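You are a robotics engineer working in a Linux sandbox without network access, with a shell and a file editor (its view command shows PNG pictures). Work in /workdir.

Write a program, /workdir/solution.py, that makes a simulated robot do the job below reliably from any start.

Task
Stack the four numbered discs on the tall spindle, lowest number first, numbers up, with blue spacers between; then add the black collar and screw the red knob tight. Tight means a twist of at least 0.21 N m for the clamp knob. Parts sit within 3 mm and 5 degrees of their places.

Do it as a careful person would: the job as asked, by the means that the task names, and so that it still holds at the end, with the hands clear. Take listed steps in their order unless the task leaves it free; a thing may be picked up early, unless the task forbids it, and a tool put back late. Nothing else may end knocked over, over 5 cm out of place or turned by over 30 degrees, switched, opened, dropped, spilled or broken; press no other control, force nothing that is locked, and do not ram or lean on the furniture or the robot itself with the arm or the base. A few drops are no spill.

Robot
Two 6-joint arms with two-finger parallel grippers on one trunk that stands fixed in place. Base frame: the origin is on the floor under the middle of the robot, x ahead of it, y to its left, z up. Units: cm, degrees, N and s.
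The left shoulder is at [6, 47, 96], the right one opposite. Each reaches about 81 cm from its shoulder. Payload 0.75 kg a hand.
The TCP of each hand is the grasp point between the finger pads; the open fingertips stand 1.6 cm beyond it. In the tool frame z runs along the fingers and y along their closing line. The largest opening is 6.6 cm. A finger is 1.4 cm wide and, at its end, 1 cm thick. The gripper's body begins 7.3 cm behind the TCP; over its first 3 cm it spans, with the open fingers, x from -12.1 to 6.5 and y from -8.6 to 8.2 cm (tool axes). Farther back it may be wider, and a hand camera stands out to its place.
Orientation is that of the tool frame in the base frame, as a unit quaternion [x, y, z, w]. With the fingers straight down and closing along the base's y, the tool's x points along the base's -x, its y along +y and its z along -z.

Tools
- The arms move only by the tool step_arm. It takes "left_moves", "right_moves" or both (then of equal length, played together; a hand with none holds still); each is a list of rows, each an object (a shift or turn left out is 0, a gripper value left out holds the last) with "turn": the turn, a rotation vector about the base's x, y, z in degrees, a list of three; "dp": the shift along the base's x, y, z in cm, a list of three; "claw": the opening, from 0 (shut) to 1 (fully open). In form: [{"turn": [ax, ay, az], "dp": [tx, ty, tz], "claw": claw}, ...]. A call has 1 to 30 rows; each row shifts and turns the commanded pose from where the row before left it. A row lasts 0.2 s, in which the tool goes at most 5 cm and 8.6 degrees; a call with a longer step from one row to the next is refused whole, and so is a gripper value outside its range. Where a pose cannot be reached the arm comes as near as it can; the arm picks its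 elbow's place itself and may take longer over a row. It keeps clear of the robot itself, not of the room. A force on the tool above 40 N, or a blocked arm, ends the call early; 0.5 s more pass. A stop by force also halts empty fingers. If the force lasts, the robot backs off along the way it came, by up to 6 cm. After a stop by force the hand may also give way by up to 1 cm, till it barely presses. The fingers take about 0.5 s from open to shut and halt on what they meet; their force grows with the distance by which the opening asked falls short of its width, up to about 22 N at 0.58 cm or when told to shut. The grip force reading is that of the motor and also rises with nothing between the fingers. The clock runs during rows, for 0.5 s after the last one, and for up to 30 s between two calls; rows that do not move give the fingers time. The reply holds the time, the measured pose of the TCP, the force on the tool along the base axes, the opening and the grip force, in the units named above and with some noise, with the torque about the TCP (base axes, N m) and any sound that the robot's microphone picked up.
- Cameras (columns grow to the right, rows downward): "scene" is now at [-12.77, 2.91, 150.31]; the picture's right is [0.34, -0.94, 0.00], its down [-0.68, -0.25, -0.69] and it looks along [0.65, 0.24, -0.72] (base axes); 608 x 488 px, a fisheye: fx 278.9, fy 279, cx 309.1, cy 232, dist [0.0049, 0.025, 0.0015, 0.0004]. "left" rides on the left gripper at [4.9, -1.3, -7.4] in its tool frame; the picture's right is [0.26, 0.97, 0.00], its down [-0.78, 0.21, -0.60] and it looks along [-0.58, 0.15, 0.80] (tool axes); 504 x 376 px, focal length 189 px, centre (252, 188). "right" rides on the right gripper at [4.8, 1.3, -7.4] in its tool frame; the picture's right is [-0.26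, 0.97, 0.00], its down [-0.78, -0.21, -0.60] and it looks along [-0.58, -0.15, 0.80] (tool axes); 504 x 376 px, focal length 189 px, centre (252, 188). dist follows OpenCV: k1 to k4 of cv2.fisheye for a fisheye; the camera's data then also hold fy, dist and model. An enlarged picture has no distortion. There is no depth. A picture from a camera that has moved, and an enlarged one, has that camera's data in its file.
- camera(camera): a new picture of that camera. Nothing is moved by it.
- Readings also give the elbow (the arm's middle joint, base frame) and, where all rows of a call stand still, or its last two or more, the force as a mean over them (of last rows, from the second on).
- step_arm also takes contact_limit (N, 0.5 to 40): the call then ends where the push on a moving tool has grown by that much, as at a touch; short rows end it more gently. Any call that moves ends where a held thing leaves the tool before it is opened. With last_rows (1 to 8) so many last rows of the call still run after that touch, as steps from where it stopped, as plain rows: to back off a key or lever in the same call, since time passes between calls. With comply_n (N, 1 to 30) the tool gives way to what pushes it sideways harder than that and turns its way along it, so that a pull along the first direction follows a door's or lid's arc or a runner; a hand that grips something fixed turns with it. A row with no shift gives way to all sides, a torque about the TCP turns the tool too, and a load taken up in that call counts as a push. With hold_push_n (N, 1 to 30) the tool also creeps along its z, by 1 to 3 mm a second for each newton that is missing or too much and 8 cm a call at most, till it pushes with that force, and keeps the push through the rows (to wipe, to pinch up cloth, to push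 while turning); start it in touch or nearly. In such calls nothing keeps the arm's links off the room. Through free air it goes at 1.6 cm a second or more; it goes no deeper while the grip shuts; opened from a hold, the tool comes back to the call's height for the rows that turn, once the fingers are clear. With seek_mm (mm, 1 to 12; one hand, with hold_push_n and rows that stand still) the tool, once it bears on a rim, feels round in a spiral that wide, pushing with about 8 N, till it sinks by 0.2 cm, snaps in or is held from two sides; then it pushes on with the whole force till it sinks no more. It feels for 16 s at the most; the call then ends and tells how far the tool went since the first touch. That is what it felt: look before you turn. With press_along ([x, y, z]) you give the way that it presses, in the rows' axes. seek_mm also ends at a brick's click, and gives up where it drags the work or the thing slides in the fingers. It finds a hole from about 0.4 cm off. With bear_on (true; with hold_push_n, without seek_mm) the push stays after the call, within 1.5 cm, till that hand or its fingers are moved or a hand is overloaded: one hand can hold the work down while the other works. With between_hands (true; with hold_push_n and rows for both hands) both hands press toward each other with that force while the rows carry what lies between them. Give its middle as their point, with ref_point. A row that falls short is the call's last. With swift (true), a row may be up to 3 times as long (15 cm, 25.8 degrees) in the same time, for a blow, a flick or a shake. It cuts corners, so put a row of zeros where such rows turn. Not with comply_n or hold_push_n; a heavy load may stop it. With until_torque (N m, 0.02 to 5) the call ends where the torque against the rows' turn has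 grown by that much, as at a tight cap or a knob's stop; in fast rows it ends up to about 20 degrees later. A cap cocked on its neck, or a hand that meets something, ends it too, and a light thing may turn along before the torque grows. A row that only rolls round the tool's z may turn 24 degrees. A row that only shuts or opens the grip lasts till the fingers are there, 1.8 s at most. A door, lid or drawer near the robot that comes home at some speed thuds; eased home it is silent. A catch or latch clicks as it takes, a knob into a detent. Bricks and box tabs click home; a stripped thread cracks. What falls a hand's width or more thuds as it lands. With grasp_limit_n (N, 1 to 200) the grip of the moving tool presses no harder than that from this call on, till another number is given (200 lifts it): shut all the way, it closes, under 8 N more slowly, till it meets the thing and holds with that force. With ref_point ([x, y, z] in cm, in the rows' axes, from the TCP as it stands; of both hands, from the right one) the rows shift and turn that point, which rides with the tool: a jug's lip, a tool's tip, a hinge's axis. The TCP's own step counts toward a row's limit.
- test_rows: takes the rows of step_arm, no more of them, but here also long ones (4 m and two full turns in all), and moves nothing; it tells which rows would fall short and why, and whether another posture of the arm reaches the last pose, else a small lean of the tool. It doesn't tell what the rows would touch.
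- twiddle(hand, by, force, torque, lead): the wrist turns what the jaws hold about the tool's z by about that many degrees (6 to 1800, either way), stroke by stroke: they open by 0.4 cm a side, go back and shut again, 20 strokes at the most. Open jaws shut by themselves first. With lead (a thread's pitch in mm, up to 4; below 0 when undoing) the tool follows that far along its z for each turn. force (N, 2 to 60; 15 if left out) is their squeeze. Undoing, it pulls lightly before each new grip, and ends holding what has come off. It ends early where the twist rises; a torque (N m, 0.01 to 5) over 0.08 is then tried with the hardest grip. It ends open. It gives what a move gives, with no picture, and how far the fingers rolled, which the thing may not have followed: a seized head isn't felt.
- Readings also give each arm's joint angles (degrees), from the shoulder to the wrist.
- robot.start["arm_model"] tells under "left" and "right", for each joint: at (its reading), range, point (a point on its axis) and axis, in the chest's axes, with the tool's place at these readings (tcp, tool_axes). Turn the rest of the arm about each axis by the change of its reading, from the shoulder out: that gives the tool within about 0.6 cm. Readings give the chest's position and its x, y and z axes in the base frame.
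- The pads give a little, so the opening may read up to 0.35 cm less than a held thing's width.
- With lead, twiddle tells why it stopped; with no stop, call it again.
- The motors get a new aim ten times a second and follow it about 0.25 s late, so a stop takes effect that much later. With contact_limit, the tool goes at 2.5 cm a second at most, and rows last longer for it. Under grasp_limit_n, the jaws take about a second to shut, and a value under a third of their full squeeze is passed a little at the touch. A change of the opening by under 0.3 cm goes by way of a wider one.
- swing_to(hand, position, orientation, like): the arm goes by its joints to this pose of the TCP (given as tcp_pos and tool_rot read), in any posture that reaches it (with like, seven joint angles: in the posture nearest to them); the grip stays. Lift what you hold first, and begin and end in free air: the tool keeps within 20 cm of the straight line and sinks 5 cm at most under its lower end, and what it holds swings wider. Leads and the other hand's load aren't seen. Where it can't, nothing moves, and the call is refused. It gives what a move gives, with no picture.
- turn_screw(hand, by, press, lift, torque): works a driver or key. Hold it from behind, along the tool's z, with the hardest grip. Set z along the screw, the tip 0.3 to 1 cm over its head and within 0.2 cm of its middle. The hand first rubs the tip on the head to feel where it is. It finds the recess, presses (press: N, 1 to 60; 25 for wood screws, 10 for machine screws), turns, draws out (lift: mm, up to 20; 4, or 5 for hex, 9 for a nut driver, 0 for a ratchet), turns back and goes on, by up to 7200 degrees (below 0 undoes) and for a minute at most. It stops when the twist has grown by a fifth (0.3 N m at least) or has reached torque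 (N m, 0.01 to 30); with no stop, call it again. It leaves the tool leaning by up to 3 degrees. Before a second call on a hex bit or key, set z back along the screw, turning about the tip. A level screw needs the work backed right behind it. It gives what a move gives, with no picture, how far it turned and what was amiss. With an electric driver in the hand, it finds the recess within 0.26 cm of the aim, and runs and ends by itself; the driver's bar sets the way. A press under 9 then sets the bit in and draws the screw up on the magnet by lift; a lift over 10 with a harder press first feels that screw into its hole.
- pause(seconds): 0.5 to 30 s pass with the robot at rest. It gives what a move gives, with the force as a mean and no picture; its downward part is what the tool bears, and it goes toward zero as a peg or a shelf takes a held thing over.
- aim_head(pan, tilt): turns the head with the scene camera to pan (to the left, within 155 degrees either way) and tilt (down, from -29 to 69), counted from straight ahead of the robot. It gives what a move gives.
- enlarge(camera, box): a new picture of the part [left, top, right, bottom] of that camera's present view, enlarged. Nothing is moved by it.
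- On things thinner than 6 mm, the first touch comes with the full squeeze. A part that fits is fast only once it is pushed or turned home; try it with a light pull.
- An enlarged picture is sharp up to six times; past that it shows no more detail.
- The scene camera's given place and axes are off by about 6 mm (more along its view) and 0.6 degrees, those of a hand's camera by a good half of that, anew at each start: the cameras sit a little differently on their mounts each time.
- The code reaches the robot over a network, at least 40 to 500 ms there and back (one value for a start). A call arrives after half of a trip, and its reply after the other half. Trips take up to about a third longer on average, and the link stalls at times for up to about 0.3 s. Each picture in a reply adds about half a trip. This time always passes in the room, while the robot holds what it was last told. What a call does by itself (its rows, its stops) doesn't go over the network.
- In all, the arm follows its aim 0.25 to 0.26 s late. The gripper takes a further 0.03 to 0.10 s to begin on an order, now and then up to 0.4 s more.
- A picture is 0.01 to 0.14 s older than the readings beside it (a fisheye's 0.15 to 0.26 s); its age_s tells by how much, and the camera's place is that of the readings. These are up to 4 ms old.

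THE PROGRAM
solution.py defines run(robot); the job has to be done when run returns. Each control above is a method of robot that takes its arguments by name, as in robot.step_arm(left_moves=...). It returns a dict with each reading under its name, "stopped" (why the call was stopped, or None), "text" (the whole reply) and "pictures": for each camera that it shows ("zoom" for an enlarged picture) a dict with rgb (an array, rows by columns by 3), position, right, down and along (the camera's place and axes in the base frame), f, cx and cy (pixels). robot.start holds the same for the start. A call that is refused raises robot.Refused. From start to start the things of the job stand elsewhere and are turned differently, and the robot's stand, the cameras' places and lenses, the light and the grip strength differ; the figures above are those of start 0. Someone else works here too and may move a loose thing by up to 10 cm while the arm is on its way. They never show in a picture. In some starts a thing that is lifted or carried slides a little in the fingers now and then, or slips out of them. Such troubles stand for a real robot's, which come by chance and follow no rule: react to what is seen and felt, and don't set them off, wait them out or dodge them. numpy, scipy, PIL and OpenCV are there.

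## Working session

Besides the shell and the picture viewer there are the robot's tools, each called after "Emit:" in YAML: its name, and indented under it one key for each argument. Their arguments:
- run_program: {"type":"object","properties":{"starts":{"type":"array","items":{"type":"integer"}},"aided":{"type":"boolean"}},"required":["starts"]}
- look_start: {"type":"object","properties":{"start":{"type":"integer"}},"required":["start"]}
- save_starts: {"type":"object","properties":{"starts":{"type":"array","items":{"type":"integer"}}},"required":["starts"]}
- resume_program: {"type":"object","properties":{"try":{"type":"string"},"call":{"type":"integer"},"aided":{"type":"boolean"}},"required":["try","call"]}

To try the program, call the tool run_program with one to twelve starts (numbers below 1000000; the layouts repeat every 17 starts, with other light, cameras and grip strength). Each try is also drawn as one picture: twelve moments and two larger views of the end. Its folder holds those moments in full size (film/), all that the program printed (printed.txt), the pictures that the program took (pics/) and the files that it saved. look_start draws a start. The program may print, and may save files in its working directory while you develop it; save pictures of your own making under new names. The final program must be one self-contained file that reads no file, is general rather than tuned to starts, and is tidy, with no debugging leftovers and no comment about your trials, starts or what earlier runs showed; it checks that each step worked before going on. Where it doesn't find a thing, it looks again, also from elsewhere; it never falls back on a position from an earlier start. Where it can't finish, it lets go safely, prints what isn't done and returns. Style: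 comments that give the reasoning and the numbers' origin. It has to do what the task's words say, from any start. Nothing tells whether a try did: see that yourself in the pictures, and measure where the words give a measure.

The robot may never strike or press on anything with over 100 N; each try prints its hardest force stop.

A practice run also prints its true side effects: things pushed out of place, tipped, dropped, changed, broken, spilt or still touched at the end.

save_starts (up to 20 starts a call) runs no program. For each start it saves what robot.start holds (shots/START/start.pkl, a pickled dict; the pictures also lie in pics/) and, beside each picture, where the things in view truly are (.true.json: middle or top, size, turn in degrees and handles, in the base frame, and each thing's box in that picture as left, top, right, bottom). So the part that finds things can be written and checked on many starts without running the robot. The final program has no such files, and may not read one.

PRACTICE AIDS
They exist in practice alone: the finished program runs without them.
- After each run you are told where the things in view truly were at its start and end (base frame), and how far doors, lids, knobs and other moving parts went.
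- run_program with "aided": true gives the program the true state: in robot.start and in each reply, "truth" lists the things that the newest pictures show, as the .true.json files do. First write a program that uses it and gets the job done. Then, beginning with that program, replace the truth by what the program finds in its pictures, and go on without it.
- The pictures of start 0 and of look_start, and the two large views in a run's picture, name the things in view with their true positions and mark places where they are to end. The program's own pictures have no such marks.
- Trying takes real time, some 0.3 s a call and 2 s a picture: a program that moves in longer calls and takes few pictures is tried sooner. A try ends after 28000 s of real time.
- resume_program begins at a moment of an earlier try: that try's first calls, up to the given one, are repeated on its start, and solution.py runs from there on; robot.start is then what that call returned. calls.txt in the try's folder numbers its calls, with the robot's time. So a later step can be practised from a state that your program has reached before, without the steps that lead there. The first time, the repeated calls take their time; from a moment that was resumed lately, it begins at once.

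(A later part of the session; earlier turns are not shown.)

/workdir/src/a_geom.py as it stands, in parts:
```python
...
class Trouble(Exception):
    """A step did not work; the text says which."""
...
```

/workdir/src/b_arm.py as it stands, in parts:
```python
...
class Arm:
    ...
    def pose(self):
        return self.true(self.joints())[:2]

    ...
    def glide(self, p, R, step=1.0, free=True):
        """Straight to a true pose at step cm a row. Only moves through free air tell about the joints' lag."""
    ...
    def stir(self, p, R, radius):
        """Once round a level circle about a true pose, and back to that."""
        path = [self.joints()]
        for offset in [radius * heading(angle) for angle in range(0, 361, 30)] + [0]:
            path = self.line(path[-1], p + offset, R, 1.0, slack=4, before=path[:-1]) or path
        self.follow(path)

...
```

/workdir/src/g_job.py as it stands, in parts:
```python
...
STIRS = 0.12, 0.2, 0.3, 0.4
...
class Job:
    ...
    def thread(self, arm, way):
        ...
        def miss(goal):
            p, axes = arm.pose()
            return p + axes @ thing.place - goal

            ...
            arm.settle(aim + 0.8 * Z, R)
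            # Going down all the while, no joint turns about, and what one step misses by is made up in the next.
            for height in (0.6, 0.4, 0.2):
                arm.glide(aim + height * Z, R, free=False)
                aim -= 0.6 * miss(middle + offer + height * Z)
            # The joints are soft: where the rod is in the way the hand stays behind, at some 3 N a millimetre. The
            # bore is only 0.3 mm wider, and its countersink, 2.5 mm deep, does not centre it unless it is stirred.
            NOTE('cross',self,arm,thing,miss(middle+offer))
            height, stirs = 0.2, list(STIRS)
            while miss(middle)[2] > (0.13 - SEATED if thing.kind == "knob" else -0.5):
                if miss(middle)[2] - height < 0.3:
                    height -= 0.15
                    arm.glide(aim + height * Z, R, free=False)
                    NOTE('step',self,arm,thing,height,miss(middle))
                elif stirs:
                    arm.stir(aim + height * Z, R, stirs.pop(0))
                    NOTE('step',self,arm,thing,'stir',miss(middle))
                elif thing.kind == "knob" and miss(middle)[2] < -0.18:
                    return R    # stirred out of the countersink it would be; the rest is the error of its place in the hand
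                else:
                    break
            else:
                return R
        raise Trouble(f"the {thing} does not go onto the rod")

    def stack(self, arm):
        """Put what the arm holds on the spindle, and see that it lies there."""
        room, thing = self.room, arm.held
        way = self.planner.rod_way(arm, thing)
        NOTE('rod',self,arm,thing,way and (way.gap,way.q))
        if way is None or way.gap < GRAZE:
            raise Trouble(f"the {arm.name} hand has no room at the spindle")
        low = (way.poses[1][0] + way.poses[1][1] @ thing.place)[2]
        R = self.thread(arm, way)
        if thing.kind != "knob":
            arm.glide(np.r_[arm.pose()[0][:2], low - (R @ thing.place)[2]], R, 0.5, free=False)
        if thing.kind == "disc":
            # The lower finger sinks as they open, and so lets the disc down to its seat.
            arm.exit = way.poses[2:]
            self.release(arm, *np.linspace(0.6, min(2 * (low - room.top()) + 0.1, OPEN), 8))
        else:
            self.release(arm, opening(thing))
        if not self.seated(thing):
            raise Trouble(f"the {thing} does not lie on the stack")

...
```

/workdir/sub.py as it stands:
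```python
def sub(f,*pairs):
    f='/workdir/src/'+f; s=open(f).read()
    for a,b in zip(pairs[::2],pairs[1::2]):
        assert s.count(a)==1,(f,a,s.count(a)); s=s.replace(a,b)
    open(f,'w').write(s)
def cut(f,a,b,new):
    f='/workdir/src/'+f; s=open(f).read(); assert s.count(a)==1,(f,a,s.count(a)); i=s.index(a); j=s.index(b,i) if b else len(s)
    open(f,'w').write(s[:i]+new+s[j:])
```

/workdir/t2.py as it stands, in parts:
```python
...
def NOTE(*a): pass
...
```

Emit:
run_program:
  starts: [110,119,114,115]
  aided: true

```text
start 110: the program ran to its end; ended at 176 s after 147 calls; force stops 0; side effects: stack knob is still touched; picture: runs/030_start110/film.png
truly, at the start (base frame, cm): numbered disc middle [46.8, -1.7, 85.8], turned -90.0 degrees; spacer middle [33.5, -24.5, 80.9], turned -90.0 degrees; numbered disc middle [34.8, 11.8, 85.8], turned -90.0 degrees; spacer middle [33.6, -32.7, 80.9], turned -90.0 degrees; numbered disc middle [34.8, -1.7, 85.8], turned -90.0 degrees; spacer middle [45.5, -47.2, 80.9], turned -132.0 degrees; numbered disc middle [46.8, 11.8, 85.8], turned -90.0 degrees; clamp collar middle [57.6, -7.4, 80.6], turned 163.0 degrees; clamp knob middle [56.5, -17.7, 81.0], turned 176.0 degrees
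truly, at the end (base frame, cm): numbered disc middle [46.8, -1.7, 85.8], turned -90.0 degrees; spacer middle [33.5, -24.5, 80.9], turned -90.0 degrees; numbered disc middle [34.8, 11.8, 85.8], turned -90.0 degrees; spacer middle [33.6, -32.7, 80.9], turned -90.0 degrees; numbered disc middle [34.8, -1.7, 85.8], turned -90.0 degrees; spacer middle [45.5, -47.2, 80.9], turned -132.0 degrees; numbered disc middle [46.8, 11.8, 85.8], turned -90.0 degrees; clamp collar middle [57.6, -7.4, 80.6], turned 163.0 degrees; clamp knob middle [37.7, -15.4, 96.6], turned -176.0 degrees
truly, parts that move: enter key slides from 0 (shut) to 1 (open) mm: -0 at the start, -0 to -0 on the way, -0 at the end; laptop lid turns from 0 (shut) to 130 (open) degrees: 106 at the start, 106 to 106 on the way, 106 at the end

start 119: the program ran to its end; ended at 167 s after 153 calls; force stops 0; side effects: stack knob is still touched; picture: runs/030_start119/film.png
truly, at the start (base frame, cm): numbered disc middle [51.8, 13.3, 85.8], turned -90.0 degrees; spacer middle [49.9, -6.2, 80.9], turned -114.0 degrees; numbered disc middle [39.8, 26.8, 85.8], turned -90.0 degrees; spacer middle [50.5, -12.6, 80.9], turned 120.0 degrees; numbered disc middle [39.8, 13.3, 85.8], turned -90.0 degrees; spacer middle [40.4, -24.7, 80.9], turned 47.0 degrees; numbered disc middle [51.8, 26.8, 85.8], turned -90.0 degrees; clamp knob middle [50.2, -23.0, 81.0], turned 146.0 degrees
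truly, at the end (base frame, cm): numbered disc middle [51.8, 13.3, 85.8], turned -90.0 degrees; spacer middle [49.9, -6.2, 80.9], turned -114.0 degrees; numbered disc middle [39.8, 26.8, 85.8], turned -90.0 degrees; spacer middle [50.5, -12.6, 80.9], turned 120.0 degrees; numbered disc middle [39.8, 13.3, 85.8], turned -90.0 degrees; spacer middle [40.4, -24.7, 80.9], turned 47.0 degrees; numbered disc middle [51.8, 26.8, 85.8], turned -90.0 degrees; clamp collar middle [58.5, 14.5, 80.6], turned -54.0 degrees; clamp knob middle [42.9, -0.4, 96.9], turned 116.0 degrees
truly, parts that move: enter key slides from 0 (shut) to 1 (open) mm: -0 at the start, -0 to -0 on the way, -0 at the end

start 114: the program ran to its end; ended at 62 s after 33 calls; force stops 0; side effects: none; picture: runs/030_start114/film.png
truly, at the start (base frame, cm): numbered disc middle [41.8, -6.7, 85.8], turned -90.0 degrees; spacer middle [28.5, -29.5, 80.9], turned -90.0 degrees; numbered disc middle [29.8, 6.8, 85.8], turned -90.0 degrees; spacer middle [28.5, -35.7, 80.9], turned -90.0 degrees; numbered disc middle [29.8, -6.7, 85.8], turned -90.0 degrees; spacer middle [26.7, -43.5, 80.9], turned -91.0 degrees; numbered disc middle [41.8, 6.8, 85.8], turned -90.0 degrees; clamp collar middle [44.9, -36.5, 80.6], turned -24.0 degrees; clamp knob middle [36.5, -46.0, 81.0], turned -125.0 degrees
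truly, at the end (base frame, cm): numbered disc middle [41.8, -6.7, 85.8], turned -90.0 degrees; spacer middle [28.5, -29.5, 80.9], turned -90.0 degrees; numbered disc middle [29.8, 6.8, 85.8], turned -90.0 degrees; spacer middle [28.5, -35.7, 80.9], turned -90.0 degrees; numbered disc middle [29.8, -6.7, 85.8], turned -90.0 degrees; spacer middle [26.7, -43.5, 80.9], turned -91.0 degrees; numbered disc middle [41.8, 6.8, 85.8], turned -90.0 degrees; clamp collar middle [44.9, -36.5, 80.6], turned -24.0 degrees; clamp knob middle [35.3, -39.8, 81.0], turned -97.0 degrees; aluminium disc middle [63.7, -76.3, 81.2], turned -48.0 degrees

start 115: the program ran to its end; ended at 179 s after 150 calls; force stops 0; side effects: stack knob is still touched; picture: runs/030_start115/film.png
truly, at the start (base frame, cm): numbered disc middle [56.8, 3.3, 85.8], turned -90.0 degrees; spacer middle [43.5, -19.5, 80.9], turned -90.0 degrees; numbered disc middle [44.8, 16.8, 85.8], turned -90.0 degrees; spacer middle [43.5, -25.7, 80.9], turned -90.0 degrees; numbered disc middle [44.8, 3.3, 85.8], turned -90.0 degrees; spacer middle [45.4, -33.8, 80.9], turned 146.0 degrees; numbered disc middle [56.8, 16.8, 85.8], turned -90.0 degrees; clamp collar middle [53.7, -19.1, 80.6], turned -74.0 degrees; clamp knob middle [52.6, -35.6, 81.0], turned -35.0 degrees
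truly, at the end (base frame, cm): numbered disc middle [56.8, 3.3, 85.8], turned -90.0 degrees; spacer middle [43.5, -19.5, 80.9], turned -90.0 degrees; numbered disc middle [44.8, 16.8, 85.8], turned -90.0 degrees; spacer middle [43.5, -25.7, 80.9], turned -90.0 degrees; numbered disc middle [44.8, 3.3, 85.8], turned -90.0 degrees; spacer middle [45.4, -33.8, 80.9], turned 146.0 degrees; numbered disc middle [56.8, 16.8, 85.8], turned -90.0 degrees; clamp collar middle [53.7, -19.1, 80.6], turned -74.0 degrees; clamp knob middle [47.9, -10.5, 96.6], turned -55.0 degrees
```

```bash
cd /workdir && for n in 110 119 115; do echo == $n; awk '/in_hand/{f=1} f' runs/030_start$n/log.txt | grep -v "settle\|step\|in_hand" | cut -c1-175 ; done; tail -3 runs/030_start114/log.txt; grep step runs/030_start110/log.txt | tail -14
```

```text
== 110
80/49 free travel 0.93 [ 0.84 -0.58  0.78] [-9. -8. -4.] [ 0.01 -0.14  0.78] [11.  9.  1.] [ 0.32 -0.25  0.86] [-8. -8. -3.]
84/52 free travel 0.94 [ 0.11 -0.65  0.72] [10. 10.  0.] [0.6  0.15 0.78] [ -8. -10.  -4.] [ 0.44 -0.36  0.81] [11. 10.  1.]
95/63 TIP travel 0.81 [ 0.86 -0.36 -0.12] [-9. -7. -4.] [ 0.12 -0.03 -0.12] [11.  8.  1.] [ 0.52 -0.04 -0.12] [-10.  -8.  -2.]
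95/64 [([38.5, -15.6, 96.5], 0)]
96/65 pull 0.25 [ 0.02 -0.13  0.15] [-4.8 -3.5 -5.4]
97/66 pull 0.5 [-0.02 -0.1   0.53] [ 0.2 -0.7 -7.3]
98/68   measure knob [ 0.96 49.    1.  ] [ 37.19 -15.09  97.7 ] vs guess [-0.04  0.01  0.11] err [-0.71  0.51 -0.  ]
103/72 free travel 1.01 [ 0.07 -0.02  0.89] [-10.  -7.  -3.] [-0.91  0.33  0.77] [ 8.  6. -0.] [-0.49  0.18  0.87] [-10.  -7.  -4.]
107/75 free travel 1.18 [-0.79 -0.33  0.77] [10.  9.  0.] [-0.17  0.67  0.82] [-9. -9. -4.] [-0.47  0.19  0.74] [ 9. 10.  2.]
121/89 TIP travel 0.34 [ 0.   -0.08  0.05] [-9. -7. -4.] [-0.31  0.05 -0.08] [-2. -8. -2.] [-0.36  0.26  0.01] [-8. -8. -3.]
121/90 [([37.6, -15.2, 96.5], 1)]
122/91 pull 0.25 [-0.08  0.01  0.63] [ 2.5  4.6 -2.8]
123/92 pull 0.5 [-0.04 -0.01  0.62] [-2.8 -1.3  1.6]
124/94   measure knob [ 0.96 50.    1.  ] [ 37.33 -14.96  97.73] vs guess [ 0.05 -0.04 -0.06] err [-0.67  0.44 -0.07]
130/99 free travel 1.04 [ 0.42 -0.27  0.79] [-5. -3.  1.] [-0.49  0.24  0.86] [10.  9.  2.] [0.02 0.08 0.79] [-10.  -8.  -4.]
134/102 free travel 0.98 [-0.27 -0.54  0.89] [10.  9.  1.] [0.12 0.37 0.75] [-10.  -9.  -4.] [-0.14  0.04  0.79] [10. 10.  2.]
148/117 SEAT travel 0.03 [-0.07 -0.06 -0.56] [-14.  -7.  -2.] [-0.1  -0.04 -0.53] [ 1. -4. -5.] [-0.1  -0.01 -0.52] [-5. -4.  2.]
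148/118 [([37.8, -15.5, 96.0], 0)]
149/119 pull 0.25 [-0.02 -0.06  0.05] [-2.1 -3.1 -6. ]
150/120 pull 0.5 [-0.06 -0.04  0.46] [ 1.5 -1.3 -7. ]
151/122   measure knob [ 0.98 52.    1.  ] [ 37.14 -15.06  97.64] vs guess [-0.02  0.01  0.01] err [-0.66  0.44 -0.06]
157/127 free travel 0.96 [ 0.4  -0.4   0.81] [-8. -5. -1.] [-0.35  0.21  0.89] [10. 10.  1.] [-0.05 -0.02  0.74] [-7. -6. -1.]
161/130 free travel 0.99 [-0.31 -0.49  0.87] [10. 10.  2.] [0.09 0.43 0.77] [-8. -9. -4.] [-0.04  0.13  0.89] [10. 11.  2.]
174/144 SEAT travel 0.02 [-0.09 -0.03 -0.53] [-17. -11.  -1.] [-0.12 -0.02 -0.51] [14.  7.  1.] [-0.11 -0.03 -0.53] [-10.  -9.  -2.]
174/145 [([37.8, -15.5, 96.0], 0)]
175/146 pull 0.25 [-0.02 -0.03  0.29] [-0.1 -0.3 -6.5]
176/147 pull 0.5 [-0.1   0.04  0.61] [ 0.  -1.2 -6.7]
== 119
76/50 free travel 0.87 [ 0.9  -0.03  0.62] [-14. -12.  -4.] [ 0.03 -0.08  0.77] [15. 15.  1.] [0.61 0.   0.62] [-13. -13.  -4.]
80/53 free travel 0.87 [ 0.54 -0.56  0.76] [16. 15.  2.] [0.54 0.31 0.67] [-12. -14.  -4.] [ 0.55 -0.1   0.87] [16. 16.  1.]
91/66 TIP travel 0.86 [1.09 0.34 0.16] [-15. -13.  -4.] [ 0.24 -0.03  0.07] [16. 15.  2.] [0.6  0.18 0.1 ] [-9. -8. -2.]
91/67 [([43.5, -0.3, 96.7], 0)]
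92/68 pull 0.25 [0.06 0.05 0.15] [-13.6 -12.5  -4.1]
93/69 pull 0.5 [0.08 0.08 1.21] [ 0.   0.8 -5.4]
94/71   measure knob [ 0.97 51.    1.  ] [41.32 -1.15 97.78] vs guess [-0.02  0.02  0.03] err [-1.68 -0.45 -0.02]
101/78 free travel 0.96 [ 0.13 -0.08  0.7 ] [-14. -13.  -3.] [-0.83 -0.02  0.73] [15. 14.  2.] [-0.3   0.09  0.65] [-13. -12.  -4.]
105/81 free travel 0.99 [-0.41 -0.47  0.63] [14. 14.  1.] [-0.23  0.53  0.72] [-12. -13.  -5.] [-0.37  0.06  0.6 ] [15. 15.  3.]
114/92 TIP travel 0.98 [ 0.01  0.12 -0.15] [-15. -13.  -3.] [-0.97  0.06 -0.07] [14. 14.  1.] [-0.48  0.01 -0.07] [-13. -12.  -3.]
114/93 [([42.4, -0.5, 96.5], 0)]
115/94 pull 0.25 [0.04 0.05 0.04] [-13.6 -12.9  -4.4]
116/95 pull 0.5 [ 0.04 -0.01  0.63] [-0.5 -1.2 -7. ]
117/97   measure knob [ 0.98 49.    1.  ] [41.23 -0.97 97.63] vs guess [-0.01  0.   -0.01] err [-1.67 -0.47 -0.07]
123/103 free travel 1.01 [0.71 0.   0.78] [-14. -13.  -4.] [-0.3  -0.07  1.  ] [16. 14.  2.] [ 0.15 -0.08  0.85] [-14. -12.  -4.]
127/106 free travel 0.84 [ 0.1  -0.44  0.73] [14. 15.  1.] [0.2  0.4  0.78] [-13. -14.  -5.] [0.11 0.   0.95] [15. 16.  2.]
140/121 SEAT travel 0.12 [-0.06  0.1  -0.54] [-21. -18.  -2.] [-0.18  0.03 -0.47] [17. 16.  1.] [-0.03  0.14 -0.23] [-16. -16.  -0.]
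140/122 [([42.9, -0.4, 96.3], 0)]
141/123 pull 0.25 [0.08 0.11 0.4 ] [-6.7 -6.7 -5.6]
141/124 pull 0.5 [-0.1  -0.06  0.49] [13.7 12.7  0.8]
142/126   measure knob [ 0.98 49.    1.  ] [41.35 -0.95 97.76] vs guess [-0.01  0.   -0.  ] err [-1.75 -0.45 -0.14]
149/133 free travel 0.81 [ 0.5  -0.01  0.88] [-14. -13.  -4.] [-0.3  -0.16  1.02] [16. 14.  2.] [-0.   -0.09  0.93] [-14. -12.  -4.]
153/136 free travel 1.02 [ 0.1  -0.54  0.96] [15. 15.  3.] [-0.03  0.47  0.82] [-11. -11.  -3.] [ 0.01 -0.01  0.93] [16. 15.  3.]
165/150 SEAT travel 0.06 [-0.12  0.09 -0.55] [-23. -20.  -1.] [-0.18  0.06 -0.53] [20. 18. -0.] [-0.14  0.08 -0.53] [-17. -16.  -3.]
165/151 [([42.8, -0.5, 96.0], 0)]
166/152 pull 0.25 [-0.02 -0.01  0.  ] [ 0.3  0.8 -9.1]
167/153 pull 0.5 [0.04 0.08 0.91] [-0.8 -1.1 -5.7]
== 115
80/52 free travel 1.06 [0.96 0.2  0.72] [-18. -10.  -5.] [-0.08  0.01  0.64] [19. 10.  2.] [0.46 0.1  0.57] [-17.  -8.  -4.]
84/55 free travel 1.09 [ 0.53 -0.35  0.68] [18. 11.  1.] [0.32 0.72 0.62] [-18. -10.  -4.] [0.3  0.06 0.64] [19. 12.  2.]
96/68 TIP travel 0.25 [ 1.1   0.18 -0.31] [-6. -3.  1.] [ 0.92 -0.19 -0.42] [31. 13.  0.] [ 0.98 -0.2  -0.26] [-15. -11.  -4.]
96/69 [([48.9, -10.7, 96.3], 1)]
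97/70 pull 0.25 [0.12 0.02 0.11] [-16.1  -8.8  -3.3]
98/71 pull 0.5 [0.12 0.07 0.55] [ 0.1  0.2 -6.7]
100/73   measure knob [ 0.96 46.    1.  ] [ 48.   -10.55  97.54] vs guess [0.   0.01 0.  ] err [ 0.1   0.05 -0.06]
105/78 free travel 1.09 [ 0.06 -0.09  0.6 ] [-16.  -9.  -5.] [-1.03 -0.19  0.71] [17.  9.  2.] [-0.53 -0.14  0.67] [-16.  -8.  -4.]
109/81 free travel 0.94 [-0.47 -0.66  0.8 ] [17. 10. -0.] [-0.62  0.28  0.64] [-14. -10.  -3.] [-0.62 -0.14  0.71] [19. 11.  3.]
121/93 TIP travel 1.04 [ 0.08  0.04 -0.19] [-19. -10.  -2.] [-0.95 -0.12 -0.14] [19. 10.  1.] [-0.34 -0.06 -0.13] [-17.  -9.  -3.]
121/94 [([47.6, -10.6, 96.4], 1)]
122/95 pull 0.25 [0.06 0.03 0.17] [-16.4  -9.1  -3.6]
123/96 pull 0.5 [0.11 0.05 0.64] [ 0.3  0.7 -7. ]
124/98   measure knob [ 0.95 48.    1.  ] [ 48.14 -10.63  97.52] vs guess [-0.03 -0.03 -0.04] err [ 0.04 -0.03 -0.18]
129/102 free travel 1.07 [0.56 0.18 0.72] [-18.  -9.  -4.] [-0.48 -0.06  0.69] [18.  9.  2.] [0.08 0.03 0.71] [-17.  -9.  -4.]
132/105 free travel 1.07 [ 0.05 -0.59  0.66] [14.  8.  0.] [0.01 0.49 0.7 ] [-16. -10.  -5.] [-0.05  0.05  0.78] [18. 10.  0.]
143/114 stir [ 0.05 -0.01 -0.25]
146/115 stir [-0.05  0.02 -0.37]
151/119 SEAT travel 0.97 [ 0.66  0.11 -0.14] [-17.  -9.  -3.] [-0.3  -0.04 -0.22] [20. 11.  2.] [-0.05  0.01 -0.36] [-18.  -9.  -3.]
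151/120 [([47.9, -10.5, 96.2], 0)]
152/121 pull 0.25 [ 0.09 -0.04  0.15] [-4.6 -2.3 -4.5]
153/122 pull 0.5 [0.07 0.08 0.52] [ 0.6 -0.4 -6.9]
154/124   measure knob [ 0.96 46.    1.  ] [ 48.17 -10.63  97.71] vs guess [ 0.03 -0.01  0.05] err [ 0.07 -0.03 -0.09]
159/129 free travel 1.04 [0.56 0.05 0.76] [-17.  -9.  -4.] [-0.49 -0.    0.78] [19. 10.  2.] [0.02 0.06 0.82] [-17.  -9.  -3.]
163/132 free travel 1.08 [ 0.15 -0.48  0.83] [19. 11.  3.] [-0.03  0.58  0.79] [-16. -10.  -4.] [-0.01  0.13  0.87] [18. 11.  0.]
177/147 SEAT travel 0.08 [-0.03  0.03 -0.57] [-30. -16.  -2.] [-0.11 -0.02 -0.57] [27. 14.  0.] [-0.06  0.02 -0.56] [-19. -12.  -4.]
177/148 [([47.8, -10.5, 96.0], 0)]
178/149 pull 0.25 [-0.02 -0.03 -0.01] [17.  12.2 -1. ]
179/150 pull 0.5 [ 0.1  -0.04  0.55] [-0.9 -0.7 -6.2]
    raise Trouble(f"the {thing} is no longer where it was seen")
<run_path>.Trouble: the knob is no longer where it was seen

139/108 step -0.1 [-0.1  -0.07 -0.31] [3.  1.3 4.6]
140/109 step -0.25 [-0.07 -0.04 -0.35] [-6.9 -6.6 -1.8]
141/110 step -0.4 [-0.05 -0.02 -0.34] [-8.1 -7.6  0.9]
142/111 step -0.55 [-0.08 -0.04 -0.55] [ 0.5 -1.3  8.8]
143/112 step -0.7 [-0.07 -0.04 -0.55] [-11.2 -10.    1.5]
144/113 step -0.85 [-0.06 -0.03 -0.56] [-0.4  1.8 15.4]
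144/114 step -1.0 [-0.07 -0.03 -0.57] [ 0.7  0.3 16.1]
166/135 step 0.05 [0.05 0.07 0.07] [-9.5 -8.  -4.5]
167/136 step -0.1 [ 0.03  0.01 -0.16] [1.1 2.3 5.7]
168/137 step -0.25 [ 0.03  0.   -0.2 ] [0.8 0.8 9.1]
168/138 step -0.4 [ 0.01  0.   -0.23] [-1.1 -0.4 11. ]
169/139 step -0.55 [-0.1  -0.03 -0.53] [-1.5  0.6  9.1]
170/140 step -0.7 [-0.09 -0.03 -0.54] [-1.  -0.7 13.9]
171/141 step -0.85 [-0.08 -0.02 -0.54] [-1.7 -1.  17.1]
```

```bash
cd /workdir && cat > e.py <<'E'
from sub import *
cut('g_job.py','            height, stirs = 0.2, list(STIRS)','    def stack(self','''            height, stirs = 0.2, list(STIRS)
            while miss(middle)[2] > (-1.2 if thing.kind == "knob" else -0.9):
                if miss(middle)[2] - height < 0.3:
                    height -= 0.15
                    arm.glide(aim + height * Z, R, free=False)
                    NOTE('step',self,arm,thing,height,miss(middle))
                elif thing.kind == "knob" and miss(middle)[2] < -0.15 and self.caught(arm, R):
                    return R
                elif stirs:
                    arm.stir(aim + height * Z, R, stirs.pop(0))
                    NOTE('step',self,arm,thing,'stir',miss(middle))
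                else:
                    break
            if thing.kind != "knob" and miss(middle)[2] <= -0.9:
                return R
        raise Trouble(f"the {thing} does not go onto the rod")

    def caught(self, arm, R):
        """Whether the rod is in the knob, which sinks too little for its height to tell.

        The hand is sent 0.5 cm to either side along the closing line, where the knob cannot tip in the pads. The rod
        lets it go 0.1 cm in all; from the countersink the knob rides out.
        """
        start, ends = arm.pose()[0], []
        for side in (0.5, -0.5):
            arm.glide(start + side * R[:, 1] - 0.05 * Z, R, 0.25, free=False)
            ends.append(arm.pose()[0])
        arm.glide(start - 0.2 * Z, R, 0.25, free=False)
        NOTE('caught',self,arm,arm.held,(ends[0] - ends[1]) @ R[:, 1],arm.pose()[0]-start)
        return (ends[0] - ends[1]) @ R[:, 1] < 0.25 and abs(arm.pose()[0][2] - start[2]) < 0.15

''')
E
python3 e.py; sed -n '/def thread/,/def stack/p' src/g_job.py
```

```text
    def thread(self, arm, way):
        """Get the held thing's bore over the rod's tip, by sight and by a light touch."""
        thing, planned, R = arm.held, arm.held.place, way.poses[0][1]
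        middle = self.room.foot + (ROD_TOP + HEIGHT[thing.kind] / 2) * Z       # when it bears on the tip

        def miss(goal):
            p, axes = arm.pose()
            return p + axes @ thing.place - goal

        self.enter(arm, way)
        for offer in OFFERS:
            arm.glide(middle + 1.2 * Z - R @ thing.place, R, 0.6)
            if not self.holds(arm):
                raise Trouble(f"the {thing} has slipped out of the fingers")
            self.finder.in_hand(arm)
            if np.linalg.norm(thing.place - planned) > 1:       # the hand's way was planned with 1 cm or so to spare
                raise Trouble(f"the {thing} has slid in the fingers")
            R = rot(np.degrees(np.cross(R @ thing.up, Z))) @ R
            aim = middle + offer - R @ thing.place
            arm.settle(aim + 0.8 * Z, R)
            # Going down all the while, no joint turns about, and what one step misses by is made up in the next.
            for height in (0.6, 0.4, 0.2):
                arm.glide(aim + height * Z, R, free=False)
                aim -= 0.6 * miss(middle + offer + height * Z)
            # The joints are soft: where the rod is in the way the hand stays behind, at some 3 N a millimetre. The
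            # bore is only 0.3 mm wider, and its countersink, 2.5 mm deep, does not centre it unless it is stirred.
            NOTE('cross',self,arm,thing,miss(middle+offer))
            height, stirs = 0.2, list(STIRS)
            while miss(middle)[2] > (-1.2 if thing.kind == "knob" else -0.9):
                if miss(middle)[2] - height < 0.3:
                    height -= 0.15
                    arm.glide(aim + height * Z, R, free=False)
                    NOTE('step',self,arm,thing,height,miss(middle))
                elif thing.kind == "knob" and miss(middle)[2] < -0.15 and self.caught(arm, R):
                    return R
                elif stirs:
                    arm.stir(aim + height * Z, R, stirs.pop(0))
                    NOTE('step',self,arm,thing,'stir',miss(middle))
                else:
                    break
            if thing.kind != "knob" and miss(middle)[2] <= -0.9:
                return R
        raise Trouble(f"the {thing} does not go onto the rod")

    def caught(self, arm, R):
        """Whether the rod is in the knob, which sinks too little for its height to tell.

        The hand is sent 0.5 cm to either side along the closing line, where the knob cannot tip in the pads. The rod
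        lets it go 0.1 cm in all; from the countersink the knob rides out.
        """
        start, ends = arm.pose()[0], []
        for side in (0.5, -0.5):
            arm.glide(start + side * R[:, 1] - 0.05 * Z, R, 0.25, free=False)
            ends.append(arm.pose()[0])
        arm.glide(start - 0.2 * Z, R, 0.25, free=False)
        NOTE('caught',self,arm,arm.held,(ends[0] - ends[1]) @ R[:, 1],arm.pose()[0]-start)
        return (ends[0] - ends[1]) @ R[:, 1] < 0.25 and abs(arm.pose()[0][2] - start[2]) < 0.15

    def stack(self, arm):
```

```bash
cd /workdir && wc -l src/*.py && cat build.sh
```

```text
  199 src/a_geom.py
  251 src/b_arm.py
  213 src/c_room.py
  262 src/d_see.py
  174 src/e_find.py
  192 src/f_plan.py
  368 src/g_job.py
   31 src/x0.py
   34 src/x10.py
   34 src/x3.py
   12 src/x4.py
   55 src/x5.py
    9 src/x6.py
   15 src/x7.py
   14 src/x8.py
    5 src/x9.py
 1868 total
#!/bin/bash
# build.sh [extra dev files]: solution.py = src/[a-h]_*.py + extras
cd /workdir; cat src/[a-h]_*.py "$@" > solution.py; python3 -m py_compile solution.py && wc -l solution.py
```

```bash
cd /workdir && cat src/g_job.py
```

```text
# ---------------------------------------------------------------- the job

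ATTEMPTS = 5
# Where a part is offered to the rod: as measured, twice, then round about; and the radii it is stirred with there.
OFFERS = [np.zeros(3)] * 2 + [0.3 * heading(angle) for angle in (0, 120, 240)]
STIRS = 0.12, 0.2, 0.3, 0.4
# The knob is turned till these torques (N m) stop the wrist: it has met the collar; it is tight (0.21 is asked, and a
# stop is good to 0.03); it has some to spare. The torque rises by 0.1 in 37 degrees, and the pads slip at about 0.35.
SNUG, TIGHT, FIRM = 0.15, 0.25, 0.3


class Job:
    def __init__(self, robot):
        self.link = Link(robot)
        self.room = Room(self.link)
        self.finder, self.planner = Finder(self.room), Planner(self.room)
        self.left, self.right = self.room.left, self.room.right
        self.tight = False

    def run(self):
        room, finder = self.room, self.finder
        for arm in (self.right, self.left):
            room.park(arm)
        finder.fixture()
        finder.survey()
        finder.calibrate(self.right, [0, 0, 2])
        finder.calibrate(self.left, [3, 19, 2])
        discs = finder.numbers()
        for disc in discs:
            self.retry(self.add_disc, disc)
            self.retry(self.add_part, "collar" if disc is discs[-1] else "spacer")
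        self.retry(self.add_part, "knob")
        self.retry(self.tighten)

    def retry(self, step, *arguments):
        self.left.snags, self.right.snags = [], []
        for left in reversed(range(ATTEMPTS)):
            try:
                return step(*arguments)
            except (Trouble, self.link.robot.Refused) as trouble:
                if not left:
                    raise
                print(f"{trouble}; trying again")
                self.let_go(but="disc")     # a small part may sit askew in the fingers; a disc cannot

    def let_go(self, but=None):
        """Set down what is still held, and draw the empty hands back."""
        for arm in (self.right, self.left):
            if arm.held and not self.holds(arm):
                self.lose(arm)
            if arm.held and arm.held.kind != but:
                self.set_down(arm)
        for arm in (self.right, self.left):
            if not arm.held:
                self.room.park(arm)

    def lose(self, arm):
        """Until a picture tells better, a thing that has slipped out is taken to be back where it came from."""
        thing, arm.held = arm.held, None
        if thing not in self.room.loose + self.room.stack + [self.room.other(arm).held]:
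            thing.centre = thing.home.copy()
            self.room.loose.append(thing)

    # ------------------------------------------------------------ gripping and setting down

    def holds(self, arm):
        """Whether the opening is that of the thing; the pads' give takes up to 0.35 cm off it."""
        thing = arm.held
        return -0.35 < arm.width() - (HEIGHT["disc"] if thing.kind == "disc" else 2 * RADIUS[thing.kind]) < 0.2

    def enter(self, arm, way):
        if way is None:
            raise Trouble(f"the {arm.name} arm cannot reach that far")
        self.room.travel(arm, way.q)
        arm.exit = [way.poses[0]]
        if arm.held and not self.holds(arm):
            raise Trouble(f"the {arm.held} has slipped out of the fingers")

    def close_on(self, arm, thing, face=Z):
        """Shut the fingers and note how the thing then lies in them; face is the side that is to end on top."""
        arm.grip(0)
        arm.held = thing
        if not self.holds(arm):
            self.release(arm, opening(thing))
            raise Trouble(f"the fingers did not get the {thing}")
        p, R = arm.pose()
        thing.place, thing.up = (thing.centre - p) @ R * [1, 0, 1], face @ R

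    def release(self, arm, *widths):
        arm.grip(*widths)
        arm.held = None

    def pick(self, arm, thing, way):
        arm.grip(opening(thing))
        self.enter(arm, way)
        (high, R), (p, _) = way.poses
        offset = p - thing.centre
        if thing.kind != "disc":
            # A look from high up, one with the fingertips just above it, and one before they shut.
            self.finder.on_table(arm, thing)
            arm.glide(thing.centre + offset + 0.4 * (high - p), R)
            self.finder.on_table(arm, thing)
        arm.glide(thing.centre + offset, R)
        arm.settle(thing.centre + offset, R)
        if thing.kind != "disc":
            self.finder.on_table(arm, thing)
        self.close_on(arm, thing, -X if thing.kind == "disc" else Z)
        self.room.loose.remove(thing)
        arm.leave()

    def put(self, arm, centre, way):
        """Stand what is held on the table or, if it is a disc, in a rack."""
        self.enter(arm, way)
        thing, R = arm.held, way.poses[0][1]
        if thing.kind == "disc":
            arm.settle(centre + 3 * Z - R @ thing.place, R)     # just above the slot
        else:
            self.finder.in_hand(arm)
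        with contextlib.suppress(Trouble):      # held back on this last bit, it has come to stand early
            arm.settle(centre + 0.15 * Z - R @ thing.place, R)
        self.release(arm, opening(thing))
        thing.centre, thing.home = centre, centre.copy()
        self.room.loose.append(thing)
        arm.leave()

    def set_down(self, arm):
        """Put what is held back where it came from, or else on another free place."""
        thing, planner = arm.held, self.planner
        arm.leave()
        racked = thing.kind == "disc"
        centres = [thing.home] + (planner.free_racks() if racked else planner.free_spots(thing))
        for least, centre in itertools.product((0.4, GRAZE), centres):
            way = (planner.rack_way if racked else planner.table_way)(arm, thing, centre)
            if way and way.gap > least:
                return self.put(arm, centre, way)
        raise Trouble(f"there is no place to set the {thing} down")

    # ------------------------------------------------------------ onto the rod

    def thread(self, arm, way):
        """Get the held thing's bore over the rod's tip, by sight and by a light touch."""
        thing, planned, R = arm.held, arm.held.place, way.poses[0][1]
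        middle = self.room.foot + (ROD_TOP + HEIGHT[thing.kind] / 2) * Z       # when it bears on the tip

        def miss(goal):
            p, axes = arm.pose()
            return p + axes @ thing.place - goal

        self.enter(arm, way)
        for offer in OFFERS:
            arm.glide(middle + 1.2 * Z - R @ thing.place, R, 0.6)
            if not self.holds(arm):
                raise Trouble(f"the {thing} has slipped out of the fingers")
            self.finder.in_hand(arm)
            if np.linalg.norm(thing.place - planned) > 1:       # the hand's way was planned with 1 cm or so to spare
                raise Trouble(f"the {thing} has slid in the fingers")
            R = rot(np.degrees(np.cross(R @ thing.up, Z))) @ R
            aim = middle + offer - R @ thing.place
            arm.settle(aim + 0.8 * Z, R)
            # Going down all the while, no joint turns about, and what one step misses by is made up in the next.
            for height in (0.6, 0.4, 0.2):
                arm.glide(aim + height * Z, R, free=False)
                aim -= 0.6 * miss(middle + offer + height * Z)
            # The joints are soft: where the rod is in the way the hand stays behind, at some 3 N a millimetre. The
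            # bore is only 0.3 mm wider, and its countersink, 2.5 mm deep, does not centre it unless it is stirred.
            NOTE('cross',self,arm,thing,miss(middle+offer))
            height, stirs = 0.2, list(STIRS)
            while miss(middle)[2] > (-1.2 if thing.kind == "knob" else -0.9):
                if miss(middle)[2] - height < 0.3:
                    height -= 0.15
                    arm.glide(aim + height * Z, R, free=False)
                    NOTE('step',self,arm,thing,height,miss(middle))
                elif thing.kind == "knob" and miss(middle)[2] < -0.15 and self.caught(arm, R):
                    return R
                elif stirs:
                    arm.stir(aim + height * Z, R, stirs.pop(0))
                    NOTE('step',self,arm,thing,'stir',miss(middle))
                else:
                    break
            if thing.kind != "knob" and miss(middle)[2] <= -0.9:
                return R
        raise Trouble(f"the {thing} does not go onto the rod")

    def caught(self, arm, R):
        """Whether the rod is in the knob, which sinks too little for its height to tell.

        The hand is sent 0.5 cm to either side along the closing line, where the knob cannot tip in the pads. The rod
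        lets it go 0.1 cm in all; from the countersink the knob rides out.
        """
        start, ends = arm.pose()[0], []
        for side in (0.5, -0.5):
            arm.glide(start + side * R[:, 1] - 0.05 * Z, R, 0.25, free=False)
            ends.append(arm.pose()[0])
        arm.glide(start - 0.2 * Z, R, 0.25, free=False)
        NOTE('caught',self,arm,arm.held,(ends[0] - ends[1]) @ R[:, 1],arm.pose()[0]-start)
        return (ends[0] - ends[1]) @ R[:, 1] < 0.25 and abs(arm.pose()[0][2] - start[2]) < 0.15

    def stack(self, arm):
        """Put what the arm holds on the spindle, and see that it lies there."""
        room, thing = self.room, arm.held
        way = self.planner.rod_way(arm, thing)
        NOTE('rod',self,arm,thing,way and (way.gap,way.q))
        if way is None or way.gap < GRAZE:
            raise Trouble(f"the {arm.name} hand has no room at the spindle")
        low = (way.poses[1][0] + way.poses[1][1] @ thing.place)[2]
        R = self.thread(arm, way)
        if thing.kind != "knob":
            arm.glide(np.r_[arm.pose()[0][:2], low - (R @ thing.place)[2]], R, 0.5, free=False)
        if thing.kind == "disc":
            # The lower finger sinks as they open, and so lets the disc down to its seat.
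            arm.exit = way.poses[2:]
            self.release(arm, *np.linspace(0.6, min(2 * (low - room.top()) + 0.1, OPEN), 8))
        else:
            self.release(arm, opening(thing))
        if not self.seated(thing):
            raise Trouble(f"the {thing} does not lie on the stack")

    def seated(self, thing):
        """Whether the thing lies next on the stack (the knob: on the thread above it); if so it joins the stack."""
        room = self.room
        seat = TABLE + ROD_TOP - SEATED if thing.kind == "knob" else room.top()
        height = self.finder.height_on_rod(thing.kind, seat - 0.6, seat + 0.6)
        NOTE('seated',self,None,thing,height and height-seat)
        if height is None or abs(height - seat) > 0.3:
            return False
        thing.centre, thing.axis = np.r_[room.foot[:2], seat + HEIGHT[thing.kind] / 2], 2
        room.stack.append(thing)
        room.loose = [other for other in room.loose if other is not thing]
        return True

    # ------------------------------------------------------------ the steps

    def make_room(self):
        """Move small parts away that the finished stack would put out of reach."""
        for thing in [thing for thing in self.room.loose if thing.kind != "disc"]:
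            relay = self.planner.hemmed_in(thing) and self.planner.relay(thing)
            if relay:
                self.shift(thing, *relay)

    def take(self, thing, plan):
        NOTE('plan',self,plan.arm,thing,plan.lean,plan.merit,plan.way.gap,plan.way.q)
        self.room.park(self.room.other(plan.arm))
        suppose(thing, plan.lean)
        self.pick(plan.arm, thing, plan.way)

    def shift(self, thing, spot, plan):
        NOTE('shift',self,plan.arm,thing,spot)
        self.take(thing, plan)
        self.put(plan.arm, spot, self.planner.table_way(plan.arm, thing, spot))
        self.room.park(plan.arm)

    def add_part(self, kind):
        planner = self.planner
        if self.seated(Thing(kind, self.room.foot)):    # it may have slipped from the fingers once it was on the rod
            return
        parts = sorted(self.finder.parts(kind), key=lambda thing: np.linalg.norm(thing.centre - self.room.foot))
        for thing in parts:     # the nearest first, as the growing stack hems it in
            plan = planner.direct(thing, thing.centre)
            if not plan or plan.merit < FAIR:
                # The grip that gets it out of a tight place may not do at the rod; then it is set down in between.
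                relay = planner.relay(thing, plan.merit + 0.3 if plan else -np.inf)
                if relay:
                    self.shift(thing, *relay)
                if relay or not plan:
                    plan = planner.direct(thing, thing.centre, ALL_LEANS)
            if plan:
                self.take(thing, plan)
                return self.stack(plan.arm)
        raise Trouble(f"no hand can get at the {kind}")

    def add_disc(self, disc):
        if not self.left.held and not self.right.held:
            self.finder.survey()
            if not self.finder.in_rack(disc):
                if self.seated(disc):       # it may have slipped from the fingers once it was on the rod
                    return
                raise Trouble(f"the {disc} is neither in its rack nor on the spindle")
            self.make_room()
            self.fetch(disc)
        if not self.right.held:
            self.hand_over(disc)
        self.stack(self.right)

    def fetch(self, disc):
        """Only the right hand has room to hold a disc level over the spindle; the left one is for those beyond it."""
        way = self.planner.rack_way(self.right, disc, disc.centre)
        other = None if way and way.gap > 2 else self.planner.rack_way(self.left, disc, disc.centre)
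        arm, way = (self.left, other) if other and (not way or other.gap > way.gap + 0.7) else (self.right, way)
        NOTE('plan',self,arm,disc,way and (way.gap,way.q))
        if way is None or way.gap < GRAZE:
            raise Trouble(f"no hand can get at the {disc}")
        self.pick(arm, disc, way)
        # The fingertips reach 2.6 cm over its rim. With half of that gone it had better be gripped anew, above its rack.
        if self.finder.in_hand(arm) and np.linalg.norm(disc.place) > DEEP + 1.3:
            self.put(arm, disc.home, way)
            raise Trouble(f"the {disc} has slid nearly out of the fingers")

    def hand_over(self, disc):
        left, right = self.left, self.right
        offer = self.planner.offer_way(disc)
        self.enter(left, offer)
        self.finder.in_hand(left)
        p, R = left.pose()
        disc.centre, face = p + R @ disc.place, R @ disc.up
        way = self.planner.take_way(disc.centre, face, disc)
        NOTE('take',self,right,disc,way and (way.gap,way.q))
        right.grip(DISC_OPENING)
        self.enter(right, way)
        right.settle(*way.poses[1])
        self.close_on(right, disc, face)
        left.exit, right.exit = offer.poses[1:], []
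        self.release(left, DISC_OPENING)
        self.room.park(left)

    def twist(self, arm, stroke, torque):
        """Grip the knob, turn it along the stroke and let go. True if it resisted with that torque."""
        knob, (p, R, _) = self.room.stack[-1], arm.true(stroke[0])
        arm.settle(p, R, 0.15)
        self.close_on(arm, knob)
        try:
            arm.follow(stroke, until_torque=torque)
            return False
        except Resisted:
            return True
        finally:
            self.release(arm, opening(knob))

    def tighten(self):
        room, knob = self.room, self.room.stack[-1]
        if self.tight:
            return
        # It sinks 0.45 cm on its way; the fingertips stay above the collar all the while.
        knob.centre[2] = TABLE + ROD_TOP - SEATED + HEIGHT["knob"] / 2 - 0.3
        arm, stroke, way = self.planner.stroke(knob)
        NOTE('stroke',self,arm,knob,len(stroke),stroke[0],stroke[-1])
        room.park(room.other(arm))
        arm.grip(opening(knob))
        self.enter(arm, way)
        arm.glide(*way.poses[1])
        arm.exit = way.poses[::-1]

        def stroke_to(torque, degrees):
            here = min(range(len(stroke)), key=lambda k: np.abs(stroke[k] - arm.joints()).max())
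            arm.follow([arm.joints()] + stroke[here::-1])
            resisted = self.twist(arm, stroke[:degrees // 6 + 1], torque)
            NOTE('twist',self,arm,knob,torque,resisted,(arm.joints()-stroke[0])[5],self.link.last[arm.name+'_gripper_force'])
            return resisted

        # The free thread takes 6.5 turns. The last strokes are short, as pads that slip for long climb the knurls.
        for _ in range(10 * 60 // (len(stroke) - 1)):
            if stroke_to(SNUG, 180) and stroke_to(TIGHT, 72):
                self.tight = True
                stroke_to(FIRM, 42)
                return room.park(arm)
        raise Trouble("the knob does not get tight")


def run(robot):
    job = Job(robot)
    try:
        job.run()
        print("The discs are stacked and the knob is tight.")
    except (Trouble, robot.Refused) as trouble:
        print(f"Not done: {trouble}. On the spindle: {', '.join(map(str, job.room.stack)) or 'nothing'}.")
        with contextlib.suppress(Trouble, robot.Refused):
            job.let_go()
```

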